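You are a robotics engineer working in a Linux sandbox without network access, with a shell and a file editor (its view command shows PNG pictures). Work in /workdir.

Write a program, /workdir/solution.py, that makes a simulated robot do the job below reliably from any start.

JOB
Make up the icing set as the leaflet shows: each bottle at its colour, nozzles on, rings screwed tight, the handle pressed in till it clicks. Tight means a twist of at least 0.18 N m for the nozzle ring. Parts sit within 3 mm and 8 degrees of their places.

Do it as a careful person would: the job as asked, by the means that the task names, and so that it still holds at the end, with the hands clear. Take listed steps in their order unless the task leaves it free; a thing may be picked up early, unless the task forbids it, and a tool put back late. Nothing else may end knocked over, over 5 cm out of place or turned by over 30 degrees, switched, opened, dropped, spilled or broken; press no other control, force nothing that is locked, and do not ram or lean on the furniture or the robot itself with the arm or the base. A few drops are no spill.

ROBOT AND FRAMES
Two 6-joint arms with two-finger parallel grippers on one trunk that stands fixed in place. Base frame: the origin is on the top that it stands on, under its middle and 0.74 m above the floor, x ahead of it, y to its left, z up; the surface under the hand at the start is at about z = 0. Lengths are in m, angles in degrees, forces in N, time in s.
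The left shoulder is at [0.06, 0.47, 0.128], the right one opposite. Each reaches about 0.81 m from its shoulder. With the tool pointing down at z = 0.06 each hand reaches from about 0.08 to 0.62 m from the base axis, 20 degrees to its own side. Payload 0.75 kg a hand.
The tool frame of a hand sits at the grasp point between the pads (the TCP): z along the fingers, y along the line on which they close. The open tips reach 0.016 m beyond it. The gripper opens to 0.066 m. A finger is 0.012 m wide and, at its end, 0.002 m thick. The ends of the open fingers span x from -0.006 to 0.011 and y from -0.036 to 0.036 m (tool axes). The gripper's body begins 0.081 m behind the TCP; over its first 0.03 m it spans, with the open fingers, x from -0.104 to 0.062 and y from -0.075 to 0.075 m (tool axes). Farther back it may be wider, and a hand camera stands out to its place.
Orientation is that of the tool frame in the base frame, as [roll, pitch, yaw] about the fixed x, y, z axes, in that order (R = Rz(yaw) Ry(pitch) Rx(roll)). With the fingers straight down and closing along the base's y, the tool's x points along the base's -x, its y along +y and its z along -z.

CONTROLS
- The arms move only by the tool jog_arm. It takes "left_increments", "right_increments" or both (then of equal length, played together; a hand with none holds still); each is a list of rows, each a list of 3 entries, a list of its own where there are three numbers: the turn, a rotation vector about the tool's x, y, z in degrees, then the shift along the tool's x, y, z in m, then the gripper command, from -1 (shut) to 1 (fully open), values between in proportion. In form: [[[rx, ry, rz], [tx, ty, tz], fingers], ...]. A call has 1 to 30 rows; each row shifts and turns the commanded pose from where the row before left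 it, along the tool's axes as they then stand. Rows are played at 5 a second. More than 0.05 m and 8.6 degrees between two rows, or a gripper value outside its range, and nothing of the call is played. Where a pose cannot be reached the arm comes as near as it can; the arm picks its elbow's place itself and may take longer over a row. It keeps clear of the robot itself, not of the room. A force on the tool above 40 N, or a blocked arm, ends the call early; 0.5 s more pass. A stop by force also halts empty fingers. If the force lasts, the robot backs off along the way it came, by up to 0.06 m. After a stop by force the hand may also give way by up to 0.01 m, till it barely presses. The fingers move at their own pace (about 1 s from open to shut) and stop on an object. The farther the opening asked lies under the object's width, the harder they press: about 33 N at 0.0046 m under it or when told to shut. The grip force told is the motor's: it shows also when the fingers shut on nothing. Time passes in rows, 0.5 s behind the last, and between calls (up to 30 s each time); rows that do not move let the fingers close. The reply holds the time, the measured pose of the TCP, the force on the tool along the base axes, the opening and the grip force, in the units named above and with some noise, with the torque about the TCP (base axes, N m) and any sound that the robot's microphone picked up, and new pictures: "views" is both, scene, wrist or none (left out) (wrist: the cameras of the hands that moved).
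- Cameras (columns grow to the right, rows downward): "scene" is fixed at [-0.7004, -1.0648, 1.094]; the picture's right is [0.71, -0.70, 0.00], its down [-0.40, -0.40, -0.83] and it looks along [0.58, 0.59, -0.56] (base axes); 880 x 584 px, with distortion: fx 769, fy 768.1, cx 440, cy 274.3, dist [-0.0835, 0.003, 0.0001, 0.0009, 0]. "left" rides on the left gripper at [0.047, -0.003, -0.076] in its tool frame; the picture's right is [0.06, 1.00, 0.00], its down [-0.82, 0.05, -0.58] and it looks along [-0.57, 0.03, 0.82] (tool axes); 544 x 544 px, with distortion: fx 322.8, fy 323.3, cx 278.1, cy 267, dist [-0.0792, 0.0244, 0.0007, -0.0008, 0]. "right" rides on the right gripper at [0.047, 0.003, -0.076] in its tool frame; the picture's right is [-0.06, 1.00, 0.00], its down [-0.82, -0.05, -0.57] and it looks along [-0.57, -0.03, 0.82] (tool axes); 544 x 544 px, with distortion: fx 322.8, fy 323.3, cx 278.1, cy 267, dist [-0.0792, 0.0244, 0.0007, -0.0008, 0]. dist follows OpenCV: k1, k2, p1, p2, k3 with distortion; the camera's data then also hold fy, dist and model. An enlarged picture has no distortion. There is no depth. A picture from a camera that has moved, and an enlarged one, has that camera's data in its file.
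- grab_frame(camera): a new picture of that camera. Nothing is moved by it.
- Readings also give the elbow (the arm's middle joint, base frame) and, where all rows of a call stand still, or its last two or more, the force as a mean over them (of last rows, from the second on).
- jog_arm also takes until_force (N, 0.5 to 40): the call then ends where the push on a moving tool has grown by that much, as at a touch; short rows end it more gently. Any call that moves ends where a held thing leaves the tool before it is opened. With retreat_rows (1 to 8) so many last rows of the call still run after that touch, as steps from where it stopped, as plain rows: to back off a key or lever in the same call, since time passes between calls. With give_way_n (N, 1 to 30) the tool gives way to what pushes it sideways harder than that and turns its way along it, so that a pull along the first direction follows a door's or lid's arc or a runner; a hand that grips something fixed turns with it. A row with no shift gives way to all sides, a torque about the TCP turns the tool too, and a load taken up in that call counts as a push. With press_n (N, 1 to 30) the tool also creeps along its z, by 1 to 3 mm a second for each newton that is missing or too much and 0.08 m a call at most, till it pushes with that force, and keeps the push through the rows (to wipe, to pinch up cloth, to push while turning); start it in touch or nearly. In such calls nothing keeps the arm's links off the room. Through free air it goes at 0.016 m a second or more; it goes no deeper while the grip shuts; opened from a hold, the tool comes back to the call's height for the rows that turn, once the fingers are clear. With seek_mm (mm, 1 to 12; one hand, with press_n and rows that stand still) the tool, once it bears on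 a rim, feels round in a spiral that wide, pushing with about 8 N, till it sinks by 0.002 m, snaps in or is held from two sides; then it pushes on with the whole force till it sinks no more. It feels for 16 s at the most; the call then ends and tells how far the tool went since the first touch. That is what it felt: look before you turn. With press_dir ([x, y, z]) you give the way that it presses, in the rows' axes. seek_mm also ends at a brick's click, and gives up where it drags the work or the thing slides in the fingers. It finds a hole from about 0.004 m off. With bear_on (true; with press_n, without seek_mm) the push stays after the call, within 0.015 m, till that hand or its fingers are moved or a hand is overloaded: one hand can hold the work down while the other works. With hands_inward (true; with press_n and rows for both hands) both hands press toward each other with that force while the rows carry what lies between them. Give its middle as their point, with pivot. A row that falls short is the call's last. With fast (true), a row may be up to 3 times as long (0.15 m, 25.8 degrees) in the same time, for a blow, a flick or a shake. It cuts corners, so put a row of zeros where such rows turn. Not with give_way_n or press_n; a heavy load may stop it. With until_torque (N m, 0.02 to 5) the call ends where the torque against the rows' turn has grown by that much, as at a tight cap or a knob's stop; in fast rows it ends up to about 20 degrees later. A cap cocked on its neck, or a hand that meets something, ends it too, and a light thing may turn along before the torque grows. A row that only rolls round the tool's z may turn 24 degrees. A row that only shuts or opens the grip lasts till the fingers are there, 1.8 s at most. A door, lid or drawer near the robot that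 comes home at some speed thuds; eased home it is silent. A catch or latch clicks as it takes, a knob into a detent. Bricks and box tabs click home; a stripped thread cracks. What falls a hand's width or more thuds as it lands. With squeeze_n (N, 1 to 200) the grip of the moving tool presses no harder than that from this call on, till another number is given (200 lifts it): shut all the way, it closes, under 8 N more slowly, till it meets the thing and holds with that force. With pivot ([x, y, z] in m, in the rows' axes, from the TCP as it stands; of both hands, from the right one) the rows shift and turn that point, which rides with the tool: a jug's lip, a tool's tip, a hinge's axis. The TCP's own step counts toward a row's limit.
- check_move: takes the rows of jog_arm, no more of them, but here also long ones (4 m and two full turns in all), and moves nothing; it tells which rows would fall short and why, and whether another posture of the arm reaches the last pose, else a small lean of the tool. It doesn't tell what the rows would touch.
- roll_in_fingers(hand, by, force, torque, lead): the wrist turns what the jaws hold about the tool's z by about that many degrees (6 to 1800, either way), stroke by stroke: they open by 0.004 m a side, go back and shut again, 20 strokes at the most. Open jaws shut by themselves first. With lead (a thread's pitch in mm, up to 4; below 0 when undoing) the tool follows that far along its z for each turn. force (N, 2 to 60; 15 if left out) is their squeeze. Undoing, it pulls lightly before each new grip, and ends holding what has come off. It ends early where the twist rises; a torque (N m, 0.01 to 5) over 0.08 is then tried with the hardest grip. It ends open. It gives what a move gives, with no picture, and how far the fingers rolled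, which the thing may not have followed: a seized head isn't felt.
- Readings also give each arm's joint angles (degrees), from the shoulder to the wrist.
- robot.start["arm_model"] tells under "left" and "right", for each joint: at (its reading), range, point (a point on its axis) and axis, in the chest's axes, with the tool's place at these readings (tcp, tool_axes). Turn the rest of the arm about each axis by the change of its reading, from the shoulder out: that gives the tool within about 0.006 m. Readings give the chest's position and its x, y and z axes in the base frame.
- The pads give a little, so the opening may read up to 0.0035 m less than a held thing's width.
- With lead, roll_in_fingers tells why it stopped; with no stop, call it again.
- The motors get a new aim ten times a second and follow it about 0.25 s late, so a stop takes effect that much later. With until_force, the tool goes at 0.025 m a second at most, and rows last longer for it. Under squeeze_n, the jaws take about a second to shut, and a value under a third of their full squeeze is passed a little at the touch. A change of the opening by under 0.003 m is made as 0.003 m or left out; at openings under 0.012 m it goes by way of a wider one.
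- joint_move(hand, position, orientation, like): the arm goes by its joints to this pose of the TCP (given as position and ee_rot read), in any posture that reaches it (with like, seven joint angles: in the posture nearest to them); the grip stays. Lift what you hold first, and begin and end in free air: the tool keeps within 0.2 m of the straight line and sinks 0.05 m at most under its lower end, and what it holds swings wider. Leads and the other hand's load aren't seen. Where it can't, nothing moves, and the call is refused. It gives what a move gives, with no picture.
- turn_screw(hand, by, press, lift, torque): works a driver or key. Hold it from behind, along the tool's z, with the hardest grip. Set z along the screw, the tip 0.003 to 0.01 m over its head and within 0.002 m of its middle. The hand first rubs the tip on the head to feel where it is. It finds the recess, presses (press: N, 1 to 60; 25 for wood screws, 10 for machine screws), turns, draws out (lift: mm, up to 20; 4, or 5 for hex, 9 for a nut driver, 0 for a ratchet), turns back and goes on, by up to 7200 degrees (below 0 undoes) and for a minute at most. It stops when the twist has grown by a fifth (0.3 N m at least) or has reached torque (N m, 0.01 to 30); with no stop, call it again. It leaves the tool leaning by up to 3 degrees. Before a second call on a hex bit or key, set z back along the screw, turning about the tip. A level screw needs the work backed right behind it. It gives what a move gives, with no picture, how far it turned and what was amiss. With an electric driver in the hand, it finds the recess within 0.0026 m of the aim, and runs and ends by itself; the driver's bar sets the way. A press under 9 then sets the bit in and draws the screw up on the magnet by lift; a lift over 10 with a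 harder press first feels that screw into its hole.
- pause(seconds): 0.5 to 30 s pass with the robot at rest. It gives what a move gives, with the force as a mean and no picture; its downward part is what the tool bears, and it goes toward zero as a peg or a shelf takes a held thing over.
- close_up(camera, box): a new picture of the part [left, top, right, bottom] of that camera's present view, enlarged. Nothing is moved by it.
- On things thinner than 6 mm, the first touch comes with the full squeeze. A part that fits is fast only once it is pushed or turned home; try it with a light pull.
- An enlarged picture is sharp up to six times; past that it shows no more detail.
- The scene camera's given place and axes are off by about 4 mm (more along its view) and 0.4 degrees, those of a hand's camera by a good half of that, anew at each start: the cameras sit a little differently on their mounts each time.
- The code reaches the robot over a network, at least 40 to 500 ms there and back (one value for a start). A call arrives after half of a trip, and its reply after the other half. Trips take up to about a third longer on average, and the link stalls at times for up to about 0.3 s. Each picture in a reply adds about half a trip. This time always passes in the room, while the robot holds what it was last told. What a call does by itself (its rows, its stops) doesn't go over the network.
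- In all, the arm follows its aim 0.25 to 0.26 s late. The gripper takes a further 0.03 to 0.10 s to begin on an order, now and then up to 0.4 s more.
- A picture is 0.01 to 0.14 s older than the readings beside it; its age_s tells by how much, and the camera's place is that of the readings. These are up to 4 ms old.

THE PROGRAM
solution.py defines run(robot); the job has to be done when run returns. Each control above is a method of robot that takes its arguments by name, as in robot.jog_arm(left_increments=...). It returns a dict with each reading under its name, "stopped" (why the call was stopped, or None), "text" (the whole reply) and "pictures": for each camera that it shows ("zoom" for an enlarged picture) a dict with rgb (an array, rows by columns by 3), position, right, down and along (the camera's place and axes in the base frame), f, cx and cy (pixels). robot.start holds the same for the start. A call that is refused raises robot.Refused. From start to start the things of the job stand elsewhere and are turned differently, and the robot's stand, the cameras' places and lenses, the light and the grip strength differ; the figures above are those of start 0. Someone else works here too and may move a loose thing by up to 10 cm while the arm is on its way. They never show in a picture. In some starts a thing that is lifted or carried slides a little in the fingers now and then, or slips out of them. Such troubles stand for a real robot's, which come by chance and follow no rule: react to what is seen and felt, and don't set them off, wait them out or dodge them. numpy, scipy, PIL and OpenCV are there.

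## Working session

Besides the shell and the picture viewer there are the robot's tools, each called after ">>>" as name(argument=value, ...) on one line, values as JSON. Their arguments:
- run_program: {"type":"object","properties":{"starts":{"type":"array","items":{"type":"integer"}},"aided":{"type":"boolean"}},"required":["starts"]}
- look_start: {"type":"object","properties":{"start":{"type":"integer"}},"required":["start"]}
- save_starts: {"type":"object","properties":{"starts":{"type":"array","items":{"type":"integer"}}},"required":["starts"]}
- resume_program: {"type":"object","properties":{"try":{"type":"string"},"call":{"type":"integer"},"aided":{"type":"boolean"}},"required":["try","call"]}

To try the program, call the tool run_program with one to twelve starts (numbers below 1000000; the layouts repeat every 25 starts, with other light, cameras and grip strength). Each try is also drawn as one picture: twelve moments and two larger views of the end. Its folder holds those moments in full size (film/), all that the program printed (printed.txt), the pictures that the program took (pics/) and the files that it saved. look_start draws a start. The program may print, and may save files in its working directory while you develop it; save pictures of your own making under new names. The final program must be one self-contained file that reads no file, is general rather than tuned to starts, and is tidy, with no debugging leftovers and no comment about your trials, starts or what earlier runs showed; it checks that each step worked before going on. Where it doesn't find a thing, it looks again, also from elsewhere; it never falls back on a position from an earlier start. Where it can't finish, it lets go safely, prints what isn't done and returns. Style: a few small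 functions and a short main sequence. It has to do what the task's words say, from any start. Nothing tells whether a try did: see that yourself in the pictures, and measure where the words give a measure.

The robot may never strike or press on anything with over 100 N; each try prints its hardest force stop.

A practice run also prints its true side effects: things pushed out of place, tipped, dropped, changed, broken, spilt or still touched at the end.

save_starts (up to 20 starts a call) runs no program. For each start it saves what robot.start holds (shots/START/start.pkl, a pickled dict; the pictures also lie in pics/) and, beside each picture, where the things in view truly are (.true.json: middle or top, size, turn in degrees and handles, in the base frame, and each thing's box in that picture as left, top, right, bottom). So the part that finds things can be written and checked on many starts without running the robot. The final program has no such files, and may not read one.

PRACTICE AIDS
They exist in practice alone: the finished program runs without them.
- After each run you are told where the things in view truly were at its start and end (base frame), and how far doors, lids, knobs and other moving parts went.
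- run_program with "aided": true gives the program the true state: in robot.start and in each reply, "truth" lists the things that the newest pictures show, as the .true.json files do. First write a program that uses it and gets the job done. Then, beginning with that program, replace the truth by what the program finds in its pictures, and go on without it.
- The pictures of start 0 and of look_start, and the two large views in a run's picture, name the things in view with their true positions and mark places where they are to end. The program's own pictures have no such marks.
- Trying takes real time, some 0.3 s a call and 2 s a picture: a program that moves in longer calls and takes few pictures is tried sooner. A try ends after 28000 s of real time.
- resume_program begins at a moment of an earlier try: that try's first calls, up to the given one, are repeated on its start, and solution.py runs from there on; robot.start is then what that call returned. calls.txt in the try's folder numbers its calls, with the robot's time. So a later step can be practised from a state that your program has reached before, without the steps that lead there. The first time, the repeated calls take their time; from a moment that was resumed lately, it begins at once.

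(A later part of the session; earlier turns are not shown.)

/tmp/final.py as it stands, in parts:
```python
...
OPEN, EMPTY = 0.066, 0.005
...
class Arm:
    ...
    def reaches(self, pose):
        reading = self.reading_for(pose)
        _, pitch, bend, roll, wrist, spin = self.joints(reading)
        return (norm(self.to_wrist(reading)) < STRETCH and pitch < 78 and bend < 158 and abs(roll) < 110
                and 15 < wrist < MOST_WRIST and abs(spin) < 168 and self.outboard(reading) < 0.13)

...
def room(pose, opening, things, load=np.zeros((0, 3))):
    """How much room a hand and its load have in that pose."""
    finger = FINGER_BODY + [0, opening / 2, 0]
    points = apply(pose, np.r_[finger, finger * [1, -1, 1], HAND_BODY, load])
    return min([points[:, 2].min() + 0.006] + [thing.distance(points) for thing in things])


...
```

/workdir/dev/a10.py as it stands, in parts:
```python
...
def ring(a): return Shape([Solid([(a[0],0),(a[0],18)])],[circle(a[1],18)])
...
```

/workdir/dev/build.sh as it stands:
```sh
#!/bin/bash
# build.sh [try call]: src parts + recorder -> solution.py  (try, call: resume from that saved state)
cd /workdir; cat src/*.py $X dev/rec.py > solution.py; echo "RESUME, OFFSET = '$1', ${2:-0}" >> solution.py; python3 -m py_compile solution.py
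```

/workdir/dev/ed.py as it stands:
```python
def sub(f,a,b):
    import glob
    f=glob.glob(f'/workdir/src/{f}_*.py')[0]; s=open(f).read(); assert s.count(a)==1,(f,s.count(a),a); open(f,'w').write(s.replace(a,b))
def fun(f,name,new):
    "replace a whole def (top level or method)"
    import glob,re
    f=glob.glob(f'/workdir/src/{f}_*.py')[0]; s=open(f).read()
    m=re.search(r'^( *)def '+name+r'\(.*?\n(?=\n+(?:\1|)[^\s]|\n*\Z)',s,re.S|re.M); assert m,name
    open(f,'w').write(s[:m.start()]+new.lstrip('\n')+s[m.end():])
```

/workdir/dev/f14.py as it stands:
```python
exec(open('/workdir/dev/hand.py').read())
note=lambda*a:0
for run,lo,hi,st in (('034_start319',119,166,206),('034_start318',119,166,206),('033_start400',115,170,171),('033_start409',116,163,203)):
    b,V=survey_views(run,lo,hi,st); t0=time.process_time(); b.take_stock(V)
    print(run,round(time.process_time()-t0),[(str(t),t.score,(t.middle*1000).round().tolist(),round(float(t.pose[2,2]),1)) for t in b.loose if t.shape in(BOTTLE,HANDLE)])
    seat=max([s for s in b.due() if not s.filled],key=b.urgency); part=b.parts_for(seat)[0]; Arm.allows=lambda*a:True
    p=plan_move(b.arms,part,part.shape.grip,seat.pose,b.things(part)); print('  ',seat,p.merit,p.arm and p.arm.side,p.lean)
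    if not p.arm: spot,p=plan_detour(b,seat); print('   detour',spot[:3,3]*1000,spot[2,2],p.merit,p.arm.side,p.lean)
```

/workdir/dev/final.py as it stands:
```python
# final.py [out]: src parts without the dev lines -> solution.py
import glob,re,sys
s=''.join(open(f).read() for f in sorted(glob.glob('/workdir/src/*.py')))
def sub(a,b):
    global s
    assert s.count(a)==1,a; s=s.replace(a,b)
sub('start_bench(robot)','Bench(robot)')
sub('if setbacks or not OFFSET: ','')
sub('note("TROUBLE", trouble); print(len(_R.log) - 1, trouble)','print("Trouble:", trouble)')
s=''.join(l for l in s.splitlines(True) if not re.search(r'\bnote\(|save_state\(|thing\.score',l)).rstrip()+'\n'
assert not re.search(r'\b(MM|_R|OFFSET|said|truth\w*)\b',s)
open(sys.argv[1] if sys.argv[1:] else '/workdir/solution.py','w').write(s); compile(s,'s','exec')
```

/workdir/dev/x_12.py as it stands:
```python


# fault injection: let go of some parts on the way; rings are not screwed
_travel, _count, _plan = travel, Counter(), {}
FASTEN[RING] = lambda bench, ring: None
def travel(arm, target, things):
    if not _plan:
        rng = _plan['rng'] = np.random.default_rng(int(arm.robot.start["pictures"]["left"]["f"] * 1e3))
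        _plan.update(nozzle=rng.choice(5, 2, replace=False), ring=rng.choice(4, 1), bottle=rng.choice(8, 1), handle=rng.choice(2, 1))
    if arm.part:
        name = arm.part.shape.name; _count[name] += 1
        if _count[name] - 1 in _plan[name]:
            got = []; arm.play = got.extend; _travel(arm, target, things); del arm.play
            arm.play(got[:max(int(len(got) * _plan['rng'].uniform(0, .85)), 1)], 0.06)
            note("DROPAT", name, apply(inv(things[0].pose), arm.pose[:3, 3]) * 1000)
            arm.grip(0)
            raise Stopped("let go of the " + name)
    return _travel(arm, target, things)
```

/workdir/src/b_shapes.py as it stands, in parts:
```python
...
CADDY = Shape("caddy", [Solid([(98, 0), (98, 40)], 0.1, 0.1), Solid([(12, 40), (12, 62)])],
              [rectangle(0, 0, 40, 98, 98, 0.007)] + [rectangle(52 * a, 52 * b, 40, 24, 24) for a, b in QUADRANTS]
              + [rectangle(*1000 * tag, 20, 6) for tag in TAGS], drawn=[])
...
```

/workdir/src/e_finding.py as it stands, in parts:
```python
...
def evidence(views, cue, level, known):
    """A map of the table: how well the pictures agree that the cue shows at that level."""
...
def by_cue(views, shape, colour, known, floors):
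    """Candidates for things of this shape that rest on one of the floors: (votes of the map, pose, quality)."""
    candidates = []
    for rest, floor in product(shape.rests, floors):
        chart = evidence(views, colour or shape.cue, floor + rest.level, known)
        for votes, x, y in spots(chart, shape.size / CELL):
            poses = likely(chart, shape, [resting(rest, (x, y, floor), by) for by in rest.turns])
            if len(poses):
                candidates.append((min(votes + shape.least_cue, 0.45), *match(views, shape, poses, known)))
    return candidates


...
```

```bash
cd /workdir && cat src/h_*.py
```

```text
# ---------------------------------------------------------------- taking and placing

IN_FINGERS = np.array([0.0007, 0.0005, 0.0007, 0.3, 1, 0.3])


def measure(bench, arm, part, slack):
    """Look at a part that is under the hand and give its pose."""
    view, others = arm.look(), bench.things(part)
    pose, quality = max((fit([view], part.shape, guess, slack, others)
                         for guess in (part.pose, view.search(part.shape, [part.pose], 16, others))), key=lambda found: found[1])
    note(" measure", part, quality, gap(part.pose, pose) * MM, truth_near(Thing(part.shape, pose)))
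    if quality < 0.53:
        raise Trouble(f"the {part} is not where it should be")
    return pose


def look_in_hand(bench, arm):
    """Measure how the part sits in the fingers, where it may have slid or swung. Gives the picture."""
    if arm.width < EMPTY:
        raise Trouble(f"the {arm.part} has slipped out of the fingers")
    view, shape, pads = arm.look(), arm.part.shape, arm.pose @ shift(z=arm.part.shape.grip.depth)
    was, others = arm.pose @ arm.held, bench.things()
    pose, quality = fit([view], shape, was, IN_FINGERS, others, pads)
    for swings, enough in (([0], 0.85), (range(-48, 49, 4), 0.45)):
        if quality < enough:
            guesses = [shift(z=-slide) @ pads @ turn(y=swing) @ inv(pads) @ was
                       for slide, swing in product(np.arange(-0.006, shape.radius, 0.002), swings)]
            slid, better = fit([view], shape, view.search(shape, guesses, 4), IN_FINGERS, others, pads)
            if better > quality + 0.15:
                pose, quality = slid, better
    note(" in hand", quality, gap(arm.held, inv(arm.pose) @ pose) * MM, arm.width * 1000, truth_near(Thing(shape, pose)))
    if quality < 0.4:
        raise Trouble(f"the {arm.part} sits askew in the fingers")
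    arm.held = inv(arm.pose) @ pose
    return view


def hover(bench, arm, part, hold):
    """Bring the open hand over the part."""
    tool, top = part.pose @ hold, apply(part.pose, part.shape.corners)[:, 2].max()
    bench.make_way(arm)
    arm.opening = min(part.shape.grip.width + 0.03, OPEN)
    travel(arm, arm.within_reach(shift(z=top + 0.035 - tool[2, 3]) @ tool), bench.things())


def close_on(arm, part, grip):
    arm.grip(0, squeeze_n=grip.force)
    note(" width", arm.width * 1000, arm.reply[arm.side + "_gripper_force"])
    if not -0.005 < arm.width - grip.width < 0.002:
        raise Trouble(f"the fingers missed the {part}")


def take(bench, plan):
    _, part, grip, arm, lean, hold = plan
    note("TAKE", part, arm.side, lean, plan.merit)
    arm.tried_leans.append(lean)
    hover(bench, arm, part, hold)
    part.pose = measure(bench, arm, part, RESTING)
    arm.opening = grip.width + PLAY
    arm.settle(part.pose @ hold, by_way_of=0.02)
    close_on(arm, part, grip)
    bench.loose.remove(part)
    arm.part, arm.held = part, inv(arm.pose) @ part.pose
    arm.held[1, 3] -= apply(arm.held, [0, 0, grip.height])[1]
    arm.rise(0.05)
    look_in_hand(bench, arm)


def carry(bench, arm, goal, height):
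    """Bring the held part over the goal. Gives the turn about its axis with which it best goes there."""
    others = bench.things(arm.part)
    merit, spin = best_spin(arm, arm.part.shape.grip, goal, inv(arm.held), others)
    note(" carry", merit)
    if merit < -0.003:
        raise Trouble(f"the {arm.part} cannot be put there as it is held")
    travel(arm, arm.within_reach(shift(z=height) @ goal @ spin @ inv(arm.held)), others)
    return spin


def lower(bench, arm, goal):
    """Lower the held part step by step till it bears on something. Gives how far above the goal it then is."""
    tool = goal @ inv(arm.held)
    start = arm.goal[2, 3] - tool[2, 3]
    for height in (*np.linspace(start, -0.002, int(start / 0.011) + 2)[1:], -0.005):
        arm.move(shift(z=height) @ tool, 0.004)
        note(" lower", height * 1000, gap(arm.pose, arm.goal) * MM, arm.reply[arm.side + "_wrist_force"])
        if arm.pose[2, 3] < tool[2, 3] + 0.0005 or arm.pose[2, 3] > arm.goal[2, 3] + 0.006:
            break
    look_in_hand(bench, arm)
    return (arm.pose @ arm.held)[2, 3] - goal[2, 3]


def insert(bench, arm, seat):
    """Put the held part into its seat on the caddy."""
    entry = seat.shape.entry
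    spin = carry(bench, arm, seat.pose, entry + 0.03)
    for _ in range(3):
        bench.check_caddy(look_in_hand(bench, arm))
        for by_way_of in (0.008, 0):
            arm.settle(shift(z=entry + 0.005) @ seat.pose @ spin @ inv(arm.held), arm.held[:3, 3], by_way_of)
            look_in_hand(bench, arm)
            if norm(gap(arm.pose @ arm.held, seat.pose)[:2]) < 0.0015:
                break
        if lower(bench, arm, seat.pose @ spin) < 0.6 * entry:
            return
        arm.rise(0.025)
    raise Trouble(f"the {seat} does not go into its seat")


def let_go(arm):
    arm.part = None
    arm.grip(arm.width + 0.002 + PLAY)
    arm.rise(0.075)


def spare_places(bench, part):
    """Poses in which the part could rest on free spots of the table, the upright ones and the middle ones first."""
    grid = sorted(product((0.28, 0.36, 0.2, 0.44), np.arange(-0.5, 0.51, 0.05)),
                  key=lambda spot: abs(spot[1] - part.middle[1] / 2))
    around = np.vstack([circle(radius, 10)[:, :3] for radius in np.linspace(0, 1000 * part.shape.radius + 25, 6)])
    free = [spot for spot in grid if all(thing.distance(around + [*spot, 0]) > 0.015 for thing in bench.things(part))]
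    return [resting(rest, spot, by) for rest in part.shape.rests[part.shape is HANDLE:] for spot in free[::len(free) // 9 + 1]
            for by in range(0, 360 if rest.tilt else 90, 45)]


def set_down(bench, arm, goal):
    """Put the held part on the table."""
    note("SET DOWN", goal[:3, 3] * 1000, goal[2, 2])
    goal = goal @ carry(bench, arm, goal, 0.05)
    with suppress(Trouble):
        look_in_hand(bench, arm)
    arm.settle(shift(z=0.006) @ goal @ inv(arm.held))
    lower(bench, arm, goal)


def plan_detour(bench, seat):
    """A free spot for a part, if possible one from which it can go to the seat, and the plan to get it there."""
    for direct, part in product((True, False), bench.parts_for(seat)):
        shape, others = part.shape, bench.things(part)
        grips = [grip for grip in [shape.grip] + shape.spare_grips if plan_move(bench.arms, part, grip, part.pose, others).arm]
        for grip, spot in product(grips, spare_places(bench, part)):
            plan = plan_move(bench.arms, part, grip, spot, others)
            if plan.arm and (not direct or plan_move(bench.arms, Thing(shape, spot), shape.grip, seat.pose, others).arm):
                return spot, plan
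    raise Trouble(f"there is no way to take the {seat}")


def rearrange(bench, spot, plan):
    take(bench, plan)
    set_down(bench, plan.arm, spot)
    let_go(plan.arm)
    plan.part.pose = spot
    bench.loose.append(plan.part)


def fill(bench, seat):
    """Bring a part to the seat, by way of free spots if it has to be held afresh."""
    for _ in range(4):
        plan = max((plan_move(bench.arms, part, part.shape.grip, seat.pose, bench.things(part))
                    for part in bench.parts_for(seat)), key=lambda plan: plan.merit, default=None)
        if plan is None:
            raise Trouble(f"a {seat} is not to be seen")
        if plan.arm:
            take(bench, plan)
            seat.tried = True
            insert(bench, plan.arm, seat)
            seat.filled, plan.arm.tried_leans = True, []
            let_go(plan.arm)
            return check_seat(bench, plan.arm, seat)
        rearrange(bench, *plan_detour(bench, seat))
    raise Trouble(f"there is no way to bring the {seat} to its seat")


def check_seat(bench, arm, seat):
    """See that the part sits in its seat, and note how far off the middle."""
    if arm.pose[2, 2] > -0.72:
        bench.draw_near(arm, seat)
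    pose = measure(bench, arm, seat, IN_SEAT)
    if not seat.agrees(pose):
        raise Trouble(f"the {seat} does not sit right")
    bench.move_seat(seat, gap(seat.pose, pose)[:2])


# ---------------------------------------------------------------- making fast

TWIST = 0.29                                                           # N m: what is asked, and more for the wrist's friction
PITCH, THREAD = 0.0025, 0.0075


def nip_up(arm, ring):
    """Turn the ring on in small steps. Gives the twist that it holds once that is enough, else None."""
    with suppress(Stopped):
        for _ in range(12 if arm.width > EMPTY else 0):
            twist = arm.twist()
            note(" twist", twist, gap(arm.pose, arm.goal) * MM, arm.width * 1000)
            if twist > TWIST:
                return twist
            arm.move(ring.pose @ turn(z=-2) @ inv(ring.pose) @ arm.goal)
    return None


def wind(arm, ring, span):
    """Turn the ring by so many degrees; if it resists before that, nip it up."""
    hold = inv(ring.pose) @ arm.goal
    with suppress(Stopped):
        arm.play([ring.pose @ shift(z=-PITCH * by / 360) @ turn(z=-by) @ hold for by in range(STROKE_STEP, span, STROKE_STEP)],
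                 until_torque=0.1)
        note(" free", arm.twist(), gap(arm.pose, arm.goal) * MM, arm.width * 1000)
        return None
    return nip_up(arm, ring)


def screw_tight(bench, ring):
    """Turn the ring down stroke by stroke till it has taken the full twist in two grips running."""
    beside = [thing for thing in bench.things() if norm((thing.middle - ring.middle)[:2]) > 0.02]
    arm, holds = plan_stroke(bench.arms, ring, beside)
    if len(holds) < 10:
        raise Trouble("there is no room to turn a ring")
    note("SCREW", arm.side, len(holds) * STROKE_STEP, angle(holds[0][:3, 2], np.array([0, 0, -1])))
    hover(bench, arm, ring, holds[0])
    twist = None
    for _ in range(500 // len(holds) + 3):
        bench.move_seat(ring, gap(ring.pose, measure(bench, arm, ring, IN_SEAT))[:3])
        stroke = [ring.pose @ hold for hold in holds]
        arm.settle(stroke[0], by_way_of=0.004)
        close_on(arm, ring, RING.grip._replace(force=200))
        last_twist, twist = twist, nip_up(arm, ring) if twist else wind(arm, ring, STROKE_STEP * (len(holds) - 4))
        arm.goal = arm.pose
        arm.grip(0.052)
        if last_twist and twist:
            break
        done = np.argmin([norm(gap(arm.goal, pose)[3:]) for pose in stroke])
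        note(" turned", done * STROKE_STEP)
        arm.play([shift(z=arm.goal[2, 3] - pose[2, 3]) @ pose for pose in stroke[done::-2] + stroke[:1]])
    else:
        raise Trouble("a ring does not come tight")
    arm.rise(0.05)
    height = measure(bench, arm, ring, IN_SEAT)[2, 3] - bench.caddy.pose[2, 3]
    note("ring at", height * 1000)
    if height > POCKETS[0][2, 3] + RING.seat - THREAD / 2:
        raise Trouble("a ring has jammed on its thread")
    print(f"A ring is tight at {twist:.2f} N m.")


def press_home(bench, handle):
    """Push on the handle's knob with shut fingers till it clicks."""
    arm, top = bench.nearer_arm(handle.middle), shift(*2 * HANDLE.middle)
    hold = top @ turn(*-turn_of(handle.pose)) @ downward(bearing(handle.middle - arm.shoulder)) @ shift(z=-0.021)
    hover(bench, arm, handle, hold)
    check_seat(bench, arm, handle)
    arm.grip(0, squeeze_n=200)
    arm.settle(arm.within_reach(handle.pose @ hold, (handle.pose @ top)[:3, 3]), (0, 0, 0.016))
    above = arm.goal
    with suppress(Stopped):
        for depth in np.arange(0.008, 0.09, 0.004):
            if bench.clicked():
                break
            arm.trim += gap(arm.pose, arm.goal) * [0.8, 0.8, 0, 0.6, 0.6, 0.6]
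            arm.move(shift(z=-depth) @ above)
            note(" press", gap(arm.pose, arm.goal) * MM, arm.trim * MM, arm.reply[arm.side + "_wrist_force"])
    arm.trim = np.zeros(6)
    arm.move(arm.within_reach(shift(z=0.04) @ above), 0.015)
    arm.grip(OPEN)
    check_seat(bench, arm, handle)
    if not bench.clicked():
        raise Trouble("the handle does not click")
    print("The handle has clicked home.")


# ---------------------------------------------------------------- the job

FASTEN = {RING: screw_tight, HANDLE: press_home}
PATIENCE = 5                                                           # attempts at any one step


def do_stage(bench, seats):
    """Fill these seats. Then make the parts fast or, if they stay loose, look them over."""
    for seat in sorted(seats, key=bench.urgency, reverse=True):
        if not seat.filled:
            save_state(bench, "")
            fill(bench, seat)
    if seats[0].shape in FASTEN:
        for seat in seats:
            save_state(bench, "")
            FASTEN[seat.shape](bench, seat)
            seat.fast = True
    else:
        bench.make_way()
        bench.review_caddy(bench.caddy_tour(bench.caddy.pose, CADDY_VIEWS[::3]))


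def put_away(bench, arm):
    """Put the held part on the first free spot that takes it."""
    for goal in spare_places(bench, arm.part):
        merit, spin = best_spin(arm, arm.part.shape.grip, goal, inv(arm.held), bench.things())
        if merit > 0.002 and arm.allows(route(arm, goal @ spin @ inv(arm.held), 0.2, 1)):
            with suppress(Trouble):
                arm.rise(0.04)
                return set_down(bench, arm, goal)


def get_clear(bench):
    """Put down whatever is still held, and take the hands away."""
    for arm in bench.arms:
        with suppress(Trouble, bench.robot.Refused):
            arm.reply = bench.robot.pause(seconds=1.5)
            if arm.part and arm.width > EMPTY:
                put_away(bench, arm)
            if not np.allclose(arm.goal, arm.rest):
                let_go(arm)
        arm.opening = OPEN
    with suppress(Trouble, bench.robot.Refused):
        bench.make_way()


def run(robot):
    bench, setbacks = start_bench(robot), []
    while setbacks.count(bench.progress()) < PATIENCE:
        try:
            if setbacks or not OFFSET: bench.survey(len(setbacks))
            while bench.due():
                do_stage(bench, bench.due())
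            return bench.make_way()
        except (Trouble, robot.Refused) as trouble:
            note("TROUBLE", trouble); print(len(_R.log) - 1, trouble)
            setbacks.append(bench.progress())
            get_clear(bench)
    print("Not in place or not fast:", ", ".join(str(seat) for seat in bench.seats if not seat.done))
```

```bash
cd /workdir && python3 - <<'E'
exec(open('dev/ed.py').read())
sub('e','''        chart = evidence(views, colour or shape.cue, floor + rest.level, known)
''','''        screens = [thing for thing in known if not (floor and thing.shape is CADDY)]
        chart = evidence(views, colour or shape.cue, floor + rest.level, screens)
''')
E
time python3 dev/f14.py 2>&1 | tail -20
```

```text
034_start319 19 [('yellow bottle', '0.79+0.45', [369.0, 230.0, 51.0], 1.0), ('green bottle', '0.72+0.45', [450.0, 263.0, 50.0], 1.0), ('blue bottle', '0.40+0.45', [406.0, 5.0, 64.0], -0.0), ('handle', '0.58+0.45', [276.0, 483.0, 11.0], 0.1)]
   blue bottle -1 None None
   detour [ 162. -250.   23.] 6.123233995736766e-17 0.005072788842181421 right 110
034_start318 17 [('yellow bottle', '0.78+0.45', [314.0, 271.0, 51.0], 1.0), ('green bottle', '0.76+0.45', [416.0, 297.0, 50.0], 1.0), ('blue bottle', '0.36+0.45', [223.0, 100.0, 65.0], 0.0), ('handle', '0.82+0.45', [174.0, 333.0, 75.0], 1.0)]
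   blue bottle 0.008272767484357138 left 40
033_start400 18 [('yellow bottle', '0.91+0.45', [341.0, 122.0, 23.0], -0.0), ('blue bottle', '0.78+0.45', [450.0, -264.0, 50.0], 1.0), ('pink bottle', '0.84+0.45', [442.0, -364.0, 51.0], 1.0), ('handle', '0.41+0.45', [125.0, 257.0, 12.0], 0.1)]
   yellow bottle 0.00709637567075119 left -60
033_start409 17 [('green bottle', '0.69+0.45', [333.0, 61.0, 50.0], 1.0), ('blue bottle', '0.85+0.45', [431.0, -289.0, 50.0], 1.0), ('pink bottle', '0.81+0.45', [507.0, -299.0, 51.0], 1.0), ('handle', '0.38+0.45', [300.0, 361.0, 14.0], 0.1)]
   green bottle 0.009986957897257384 right 10
real	1m27.370s
user	1m25.517s
sys	0m2.044s
```

```bash
cd /workdir && X=dev/x_12.py dev/build.sh && python3 dev/final.py /tmp/final.py && wc -l /tmp/final.py && awk 'length>130' /tmp/final.py; cat dev/n.sh
```

```text
1321 /tmp/final.py
        for free, run in groupby(holds, lambda hold: arm.reaches(ring.pose @ hold) and room(ring.pose @ hold, OPEN, things) > 0.006):
#!/bin/bash
# n.sh run from to [grep -v pattern]
awk -v a=$2 -v b=$3 '{n=substr($1,2)+0} n>=a && n<=b' /workdir/runs/$1/notes.txt | grep -v "${4:-zzzz}" | cut -c1-${W:-170}
```

>>> run_program(starts=[318,319], aided=true)

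```text
start 318: the program ran to its end; ended at 1467 s after 1029 calls; force stops 0; side effects: none; picture: runs/035_start318/film.png
truly, at the start (base frame, m): icing caddy middle [0.298, 0.11, 0.031], turned -91.0 degrees; pink icing bottle middle [0.288, -0.226, 0.049], turned 151.0 degrees; star nozzle middle [0.134, 0.131, 0.016], turned -86.0 degrees; yellow icing bottle middle [0.31, 0.277, 0.049], turned 169.0 degrees; star nozzle middle [0.136, 0.266, 0.016], turned 119.0 degrees; blue icing bottle middle [0.365, -0.086, 0.049], turned -136.0 degrees; star nozzle middle [0.147, 0.186, 0.016], turned -59.0 degrees; green icing bottle middle [0.412, 0.305, 0.049], turned 127.0 degrees; star nozzle middle [0.188, 0.241, 0.016], turned -85.0 degrees; nozzle ring middle [0.068, -0.093, 0.009], turned 173.0 degrees; nozzle ring middle [0.129, -0.129, 0.009], turned 73.0 degrees; nozzle ring middle [0.159, -0.008, 0.009], turned -106.0 degrees; nozzle ring middle [0.194, -0.148, 0.009], turned 79.0 degrees; caddy handle middle [0.169, 0.338, 0.074], turned -121.0 degrees; icing set leaflet middle [0.582, 0.061, 0.133], turned -90.0 degrees; handle block middle [0.169, 0.338, 0.014], turned -121.0 degrees
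truly, at the end (base frame, m): icing caddy middle [0.298, 0.11, 0.031], turned -91.0 degrees; pink icing bottle middle [0.35, 0.162, 0.061], turned 179.0 degrees; star nozzle middle [0.244, 0.059, 0.119], turned -73.0 degrees; yellow icing bottle middle [0.348, 0.057, 0.061], turned 89.0 degrees; star nozzle middle [0.349, 0.057, 0.119], turned 134.0 degrees; blue icing bottle middle [0.248, 0.163, 0.061], turned -91.0 degrees; star nozzle middle [0.247, 0.162, 0.119], turned -112.0 degrees; green icing bottle middle [0.245, 0.06, 0.061], turned 89.0 degrees; star nozzle middle [0.351, 0.162, 0.119], turned 65.0 degrees; nozzle ring middle [0.245, 0.06, 0.106], turned 49.0 degrees; nozzle ring middle [0.248, 0.163, 0.106], turned 69.0 degrees; nozzle ring middle [0.35, 0.162, 0.106], turned -93.0 degrees; nozzle ring middle [0.348, 0.057, 0.106], turned -88.0 degrees; caddy handle middle [0.298, 0.11, 0.108], turned -90.0 degrees; handle block middle [0.169, 0.338, 0.014], turned -121.0 degrees
119 let go of the bottle
377 let go of the nozzle
499 let go of the nozzle
647 let go of the ring
898 let go of the handle
The handle has clicked home.
real 1141 cpu 179

start 319: the program ran to its end; ended at 835 s after 458 calls; force stops 0; side effects: none; picture: runs/035_start319/film.png
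truly, at the start (base frame, m): icing caddy middle [0.33, 0.06, 0.031], turned -90.0 degrees; pink icing bottle middle [0.458, -0.232, 0.049], turned 152.0 degrees; star nozzle middle [0.156, 0.201, 0.016], turned -39.0 degrees; yellow icing bottle middle [0.364, 0.233, 0.049], turned 145.0 degrees; star nozzle middle [0.215, 0.204, 0.016], turned 18.0 degrees; blue icing bottle middle [0.444, -0.102, 0.049], turned -15.0 degrees; star nozzle middle [0.155, 0.105, 0.016], turned -56.0 degrees; green icing bottle middle [0.444, 0.267, 0.049], turned 2.0 degrees; star nozzle middle [0.215, 0.317, 0.016], turned -132.0 degrees; nozzle ring middle [0.251, -0.101, 0.009], turned -54.0 degrees; nozzle ring middle [0.116, -0.154, 0.009], turned -106.0 degrees; nozzle ring middle [0.341, -0.163, 0.009], turned 17.0 degrees; nozzle ring middle [0.155, -0.083, 0.009], turned 49.0 degrees; caddy handle middle [0.269, 0.484, 0.012], turned 81.0 degrees; handle block middle [0.28, 0.39, 0.014], turned -90.0 degrees; icing set leaflet middle [0.631, 0.037, 0.133], turned -89.0 degrees
truly, at the end (base frame, m): icing caddy middle [0.33, 0.06, 0.031], turned -90.0 degrees; pink icing bottle middle [0.381, 0.112, 0.061], turned 180.0 degrees; star nozzle middle [0.156, 0.201, 0.016], turned -39.0 degrees; yellow icing bottle middle [0.364, 0.233, 0.049], turned 145.0 degrees; star nozzle middle [0.215, 0.204, 0.016], turned 18.0 degrees; blue icing bottle middle [0.402, 0.008, 0.063], turned 0.0 degrees; star nozzle middle [0.155, 0.105, 0.016], turned -56.0 degrees; green icing bottle middle [0.444, 0.267, 0.049], turned 2.0 degrees; star nozzle middle [0.215, 0.317, 0.016], turned -132.0 degrees; nozzle ring middle [0.251, -0.101, 0.009], turned -54.0 degrees; nozzle ring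 middle [0.116, -0.154, 0.009], turned -106.0 degrees; nozzle ring middle [0.341, -0.163, 0.009], turned 17.0 degrees; nozzle ring middle [0.155, -0.083, 0.009], turned 49.0 degrees; caddy handle middle [0.269, 0.484, 0.012], turned 81.0 degrees; handle block middle [0.28, 0.39, 0.014], turned -90.0 degrees
113 let go of the bottle
184 the blue bottle is not where it should be
268 the blue bottle is not where it should be
358 the blue bottle is not where it should be
450 the blue bottle is not where it should be
Not in place or not fast: blue bottle, green bottle, yellow bottle, nozzle, nozzle, nozzle, nozzle, ring, ring, ring, ring, handle
real 615 cpu 154
```

```bash
cd /workdir && python3 - <<'E'
exec(open('dev/ed.py').read())
sub('f','''        for free, run in groupby(holds, lambda hold: arm.reaches(ring.pose @ hold) and room(ring.pose @ hold, OPEN, things) > 0.006):
            strokes.append((arm, list(run) * int(free)))
''','''        runs = groupby(holds, lambda hold: arm.reaches(ring.pose @ hold) and room(ring.pose @ hold, OPEN, things) > 0.006)
        strokes += [(arm, list(run) if free else []) for free, run in runs]
''')
E
python3 dev/final.py && wc -l solution.py && awk 'length>130' solution.py; grep -n -i -E 'open\(|pickle|truth|start [0-9]|trial|earlier|debug|print\(|TODO|note' solution.py; python3 -m pyflakes solution.py 2>&1 | head; python3 - <<'E'
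import ast,re
s=open('/workdir/solution.py').read(); t=ast.parse(s)
names=[n.name for n in ast.walk(t) if isinstance(n,(ast.FunctionDef,ast.ClassDef))]+[x.id for n in t.body if isinstance(n,ast.Assign) for tt in n.targets for x in ast.walk(tt) if isinstance(x,ast.Name)]
print([n for n in names if len(re.findall(r'\b'+n+r'\b',s))<2])
# unused locals / unknown globals
import builtins,symtable
top=symtable.symtable(s,'s','exec'); known={x.get_name() for x in top.get_symbols() if x.is_assigned() or x.is_imported() or x.is_namespace()}|set(dir(builtins))
def walk(tb):
    for x in tb.get_symbols():
        if x.is_global() and x.get_name() not in known: print('unknown',tb.get_name(),x.get_name())
    for c in tb.get_children(): walk(c)
walk(top)
for f in ast.walk(t):
    if isinstance(f,ast.FunctionDef):
        st={x.id for x in ast.walk(f) if isinstance(x,ast.Name) and isinstance(x.ctx,ast.Store)}|{a.arg for a in f.args.args}
        ld={x.id for x in ast.walk(f) if isinstance(x,ast.Name) and isinstance(x.ctx,ast.Load)}
        if st-ld-{'_','self'}: print('unused',f.name,st-ld)
print(max((f.end_lineno-f.lineno+1,f.name) for f in ast.walk(t) if isinstance(f,ast.FunctionDef)))
E
tail -62 solution.py
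```

```text
1321 solution.py
1176:    """See that the part sits in its seat, and note how far off the middle."""
1238:    print(f"A ring is tight at {twist:.2f} N m.")
1262:    print("The handle has clicked home.")
1318:            print("Trouble:", trouble)
1321:    print("Not in place or not fast:", ", ".join(str(seat) for seat in bench.seats if not seat.done))
python3.13: No module named pyflakes
['__str__']
(27, 'screw_tight')
    if not bench.clicked():
        raise Trouble("the handle does not click")
    print("The handle has clicked home.")


# ---------------------------------------------------------------- the job

FASTEN = {RING: screw_tight, HANDLE: press_home}
PATIENCE = 5                                                           # attempts at any one step


def do_stage(bench, seats):
    """Fill these seats. Then make the parts fast or, if they stay loose, look them over."""
    for seat in sorted(seats, key=bench.urgency, reverse=True):
        if not seat.filled:
            fill(bench, seat)
    if seats[0].shape in FASTEN:
        for seat in seats:
            FASTEN[seat.shape](bench, seat)
            seat.fast = True
    else:
        bench.make_way()
        bench.review_caddy(bench.caddy_tour(bench.caddy.pose, CADDY_VIEWS[::3]))


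def put_away(bench, arm):
    """Put the held part on the first free spot that takes it."""
    for goal in spare_places(bench, arm.part):
        merit, spin = best_spin(arm, arm.part.shape.grip, goal, inv(arm.held), bench.things())
        if merit > 0.002 and arm.allows(route(arm, goal @ spin @ inv(arm.held), 0.2, 1)):
            with suppress(Trouble):
                arm.rise(0.04)
                return set_down(bench, arm, goal)


def get_clear(bench):
    """Put down whatever is still held, and take the hands away."""
    for arm in bench.arms:
        with suppress(Trouble, bench.robot.Refused):
            arm.reply = bench.robot.pause(seconds=1.5)
            if arm.part and arm.width > EMPTY:
                put_away(bench, arm)
            if not np.allclose(arm.goal, arm.rest):
                let_go(arm)
        arm.opening = OPEN
    with suppress(Trouble, bench.robot.Refused):
        bench.make_way()


def run(robot):
    bench, setbacks = Bench(robot), []
    while setbacks.count(bench.progress()) < PATIENCE:
        try:
            bench.survey(len(setbacks))
            while bench.due():
                do_stage(bench, bench.due())
            return bench.make_way()
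        except (Trouble, robot.Refused) as trouble:
            print("Trouble:", trouble)
            setbacks.append(bench.progress())
            get_clear(bench)
    print("Not in place or not fast:", ", ".join(str(seat) for seat in bench.seats if not seat.done))
```

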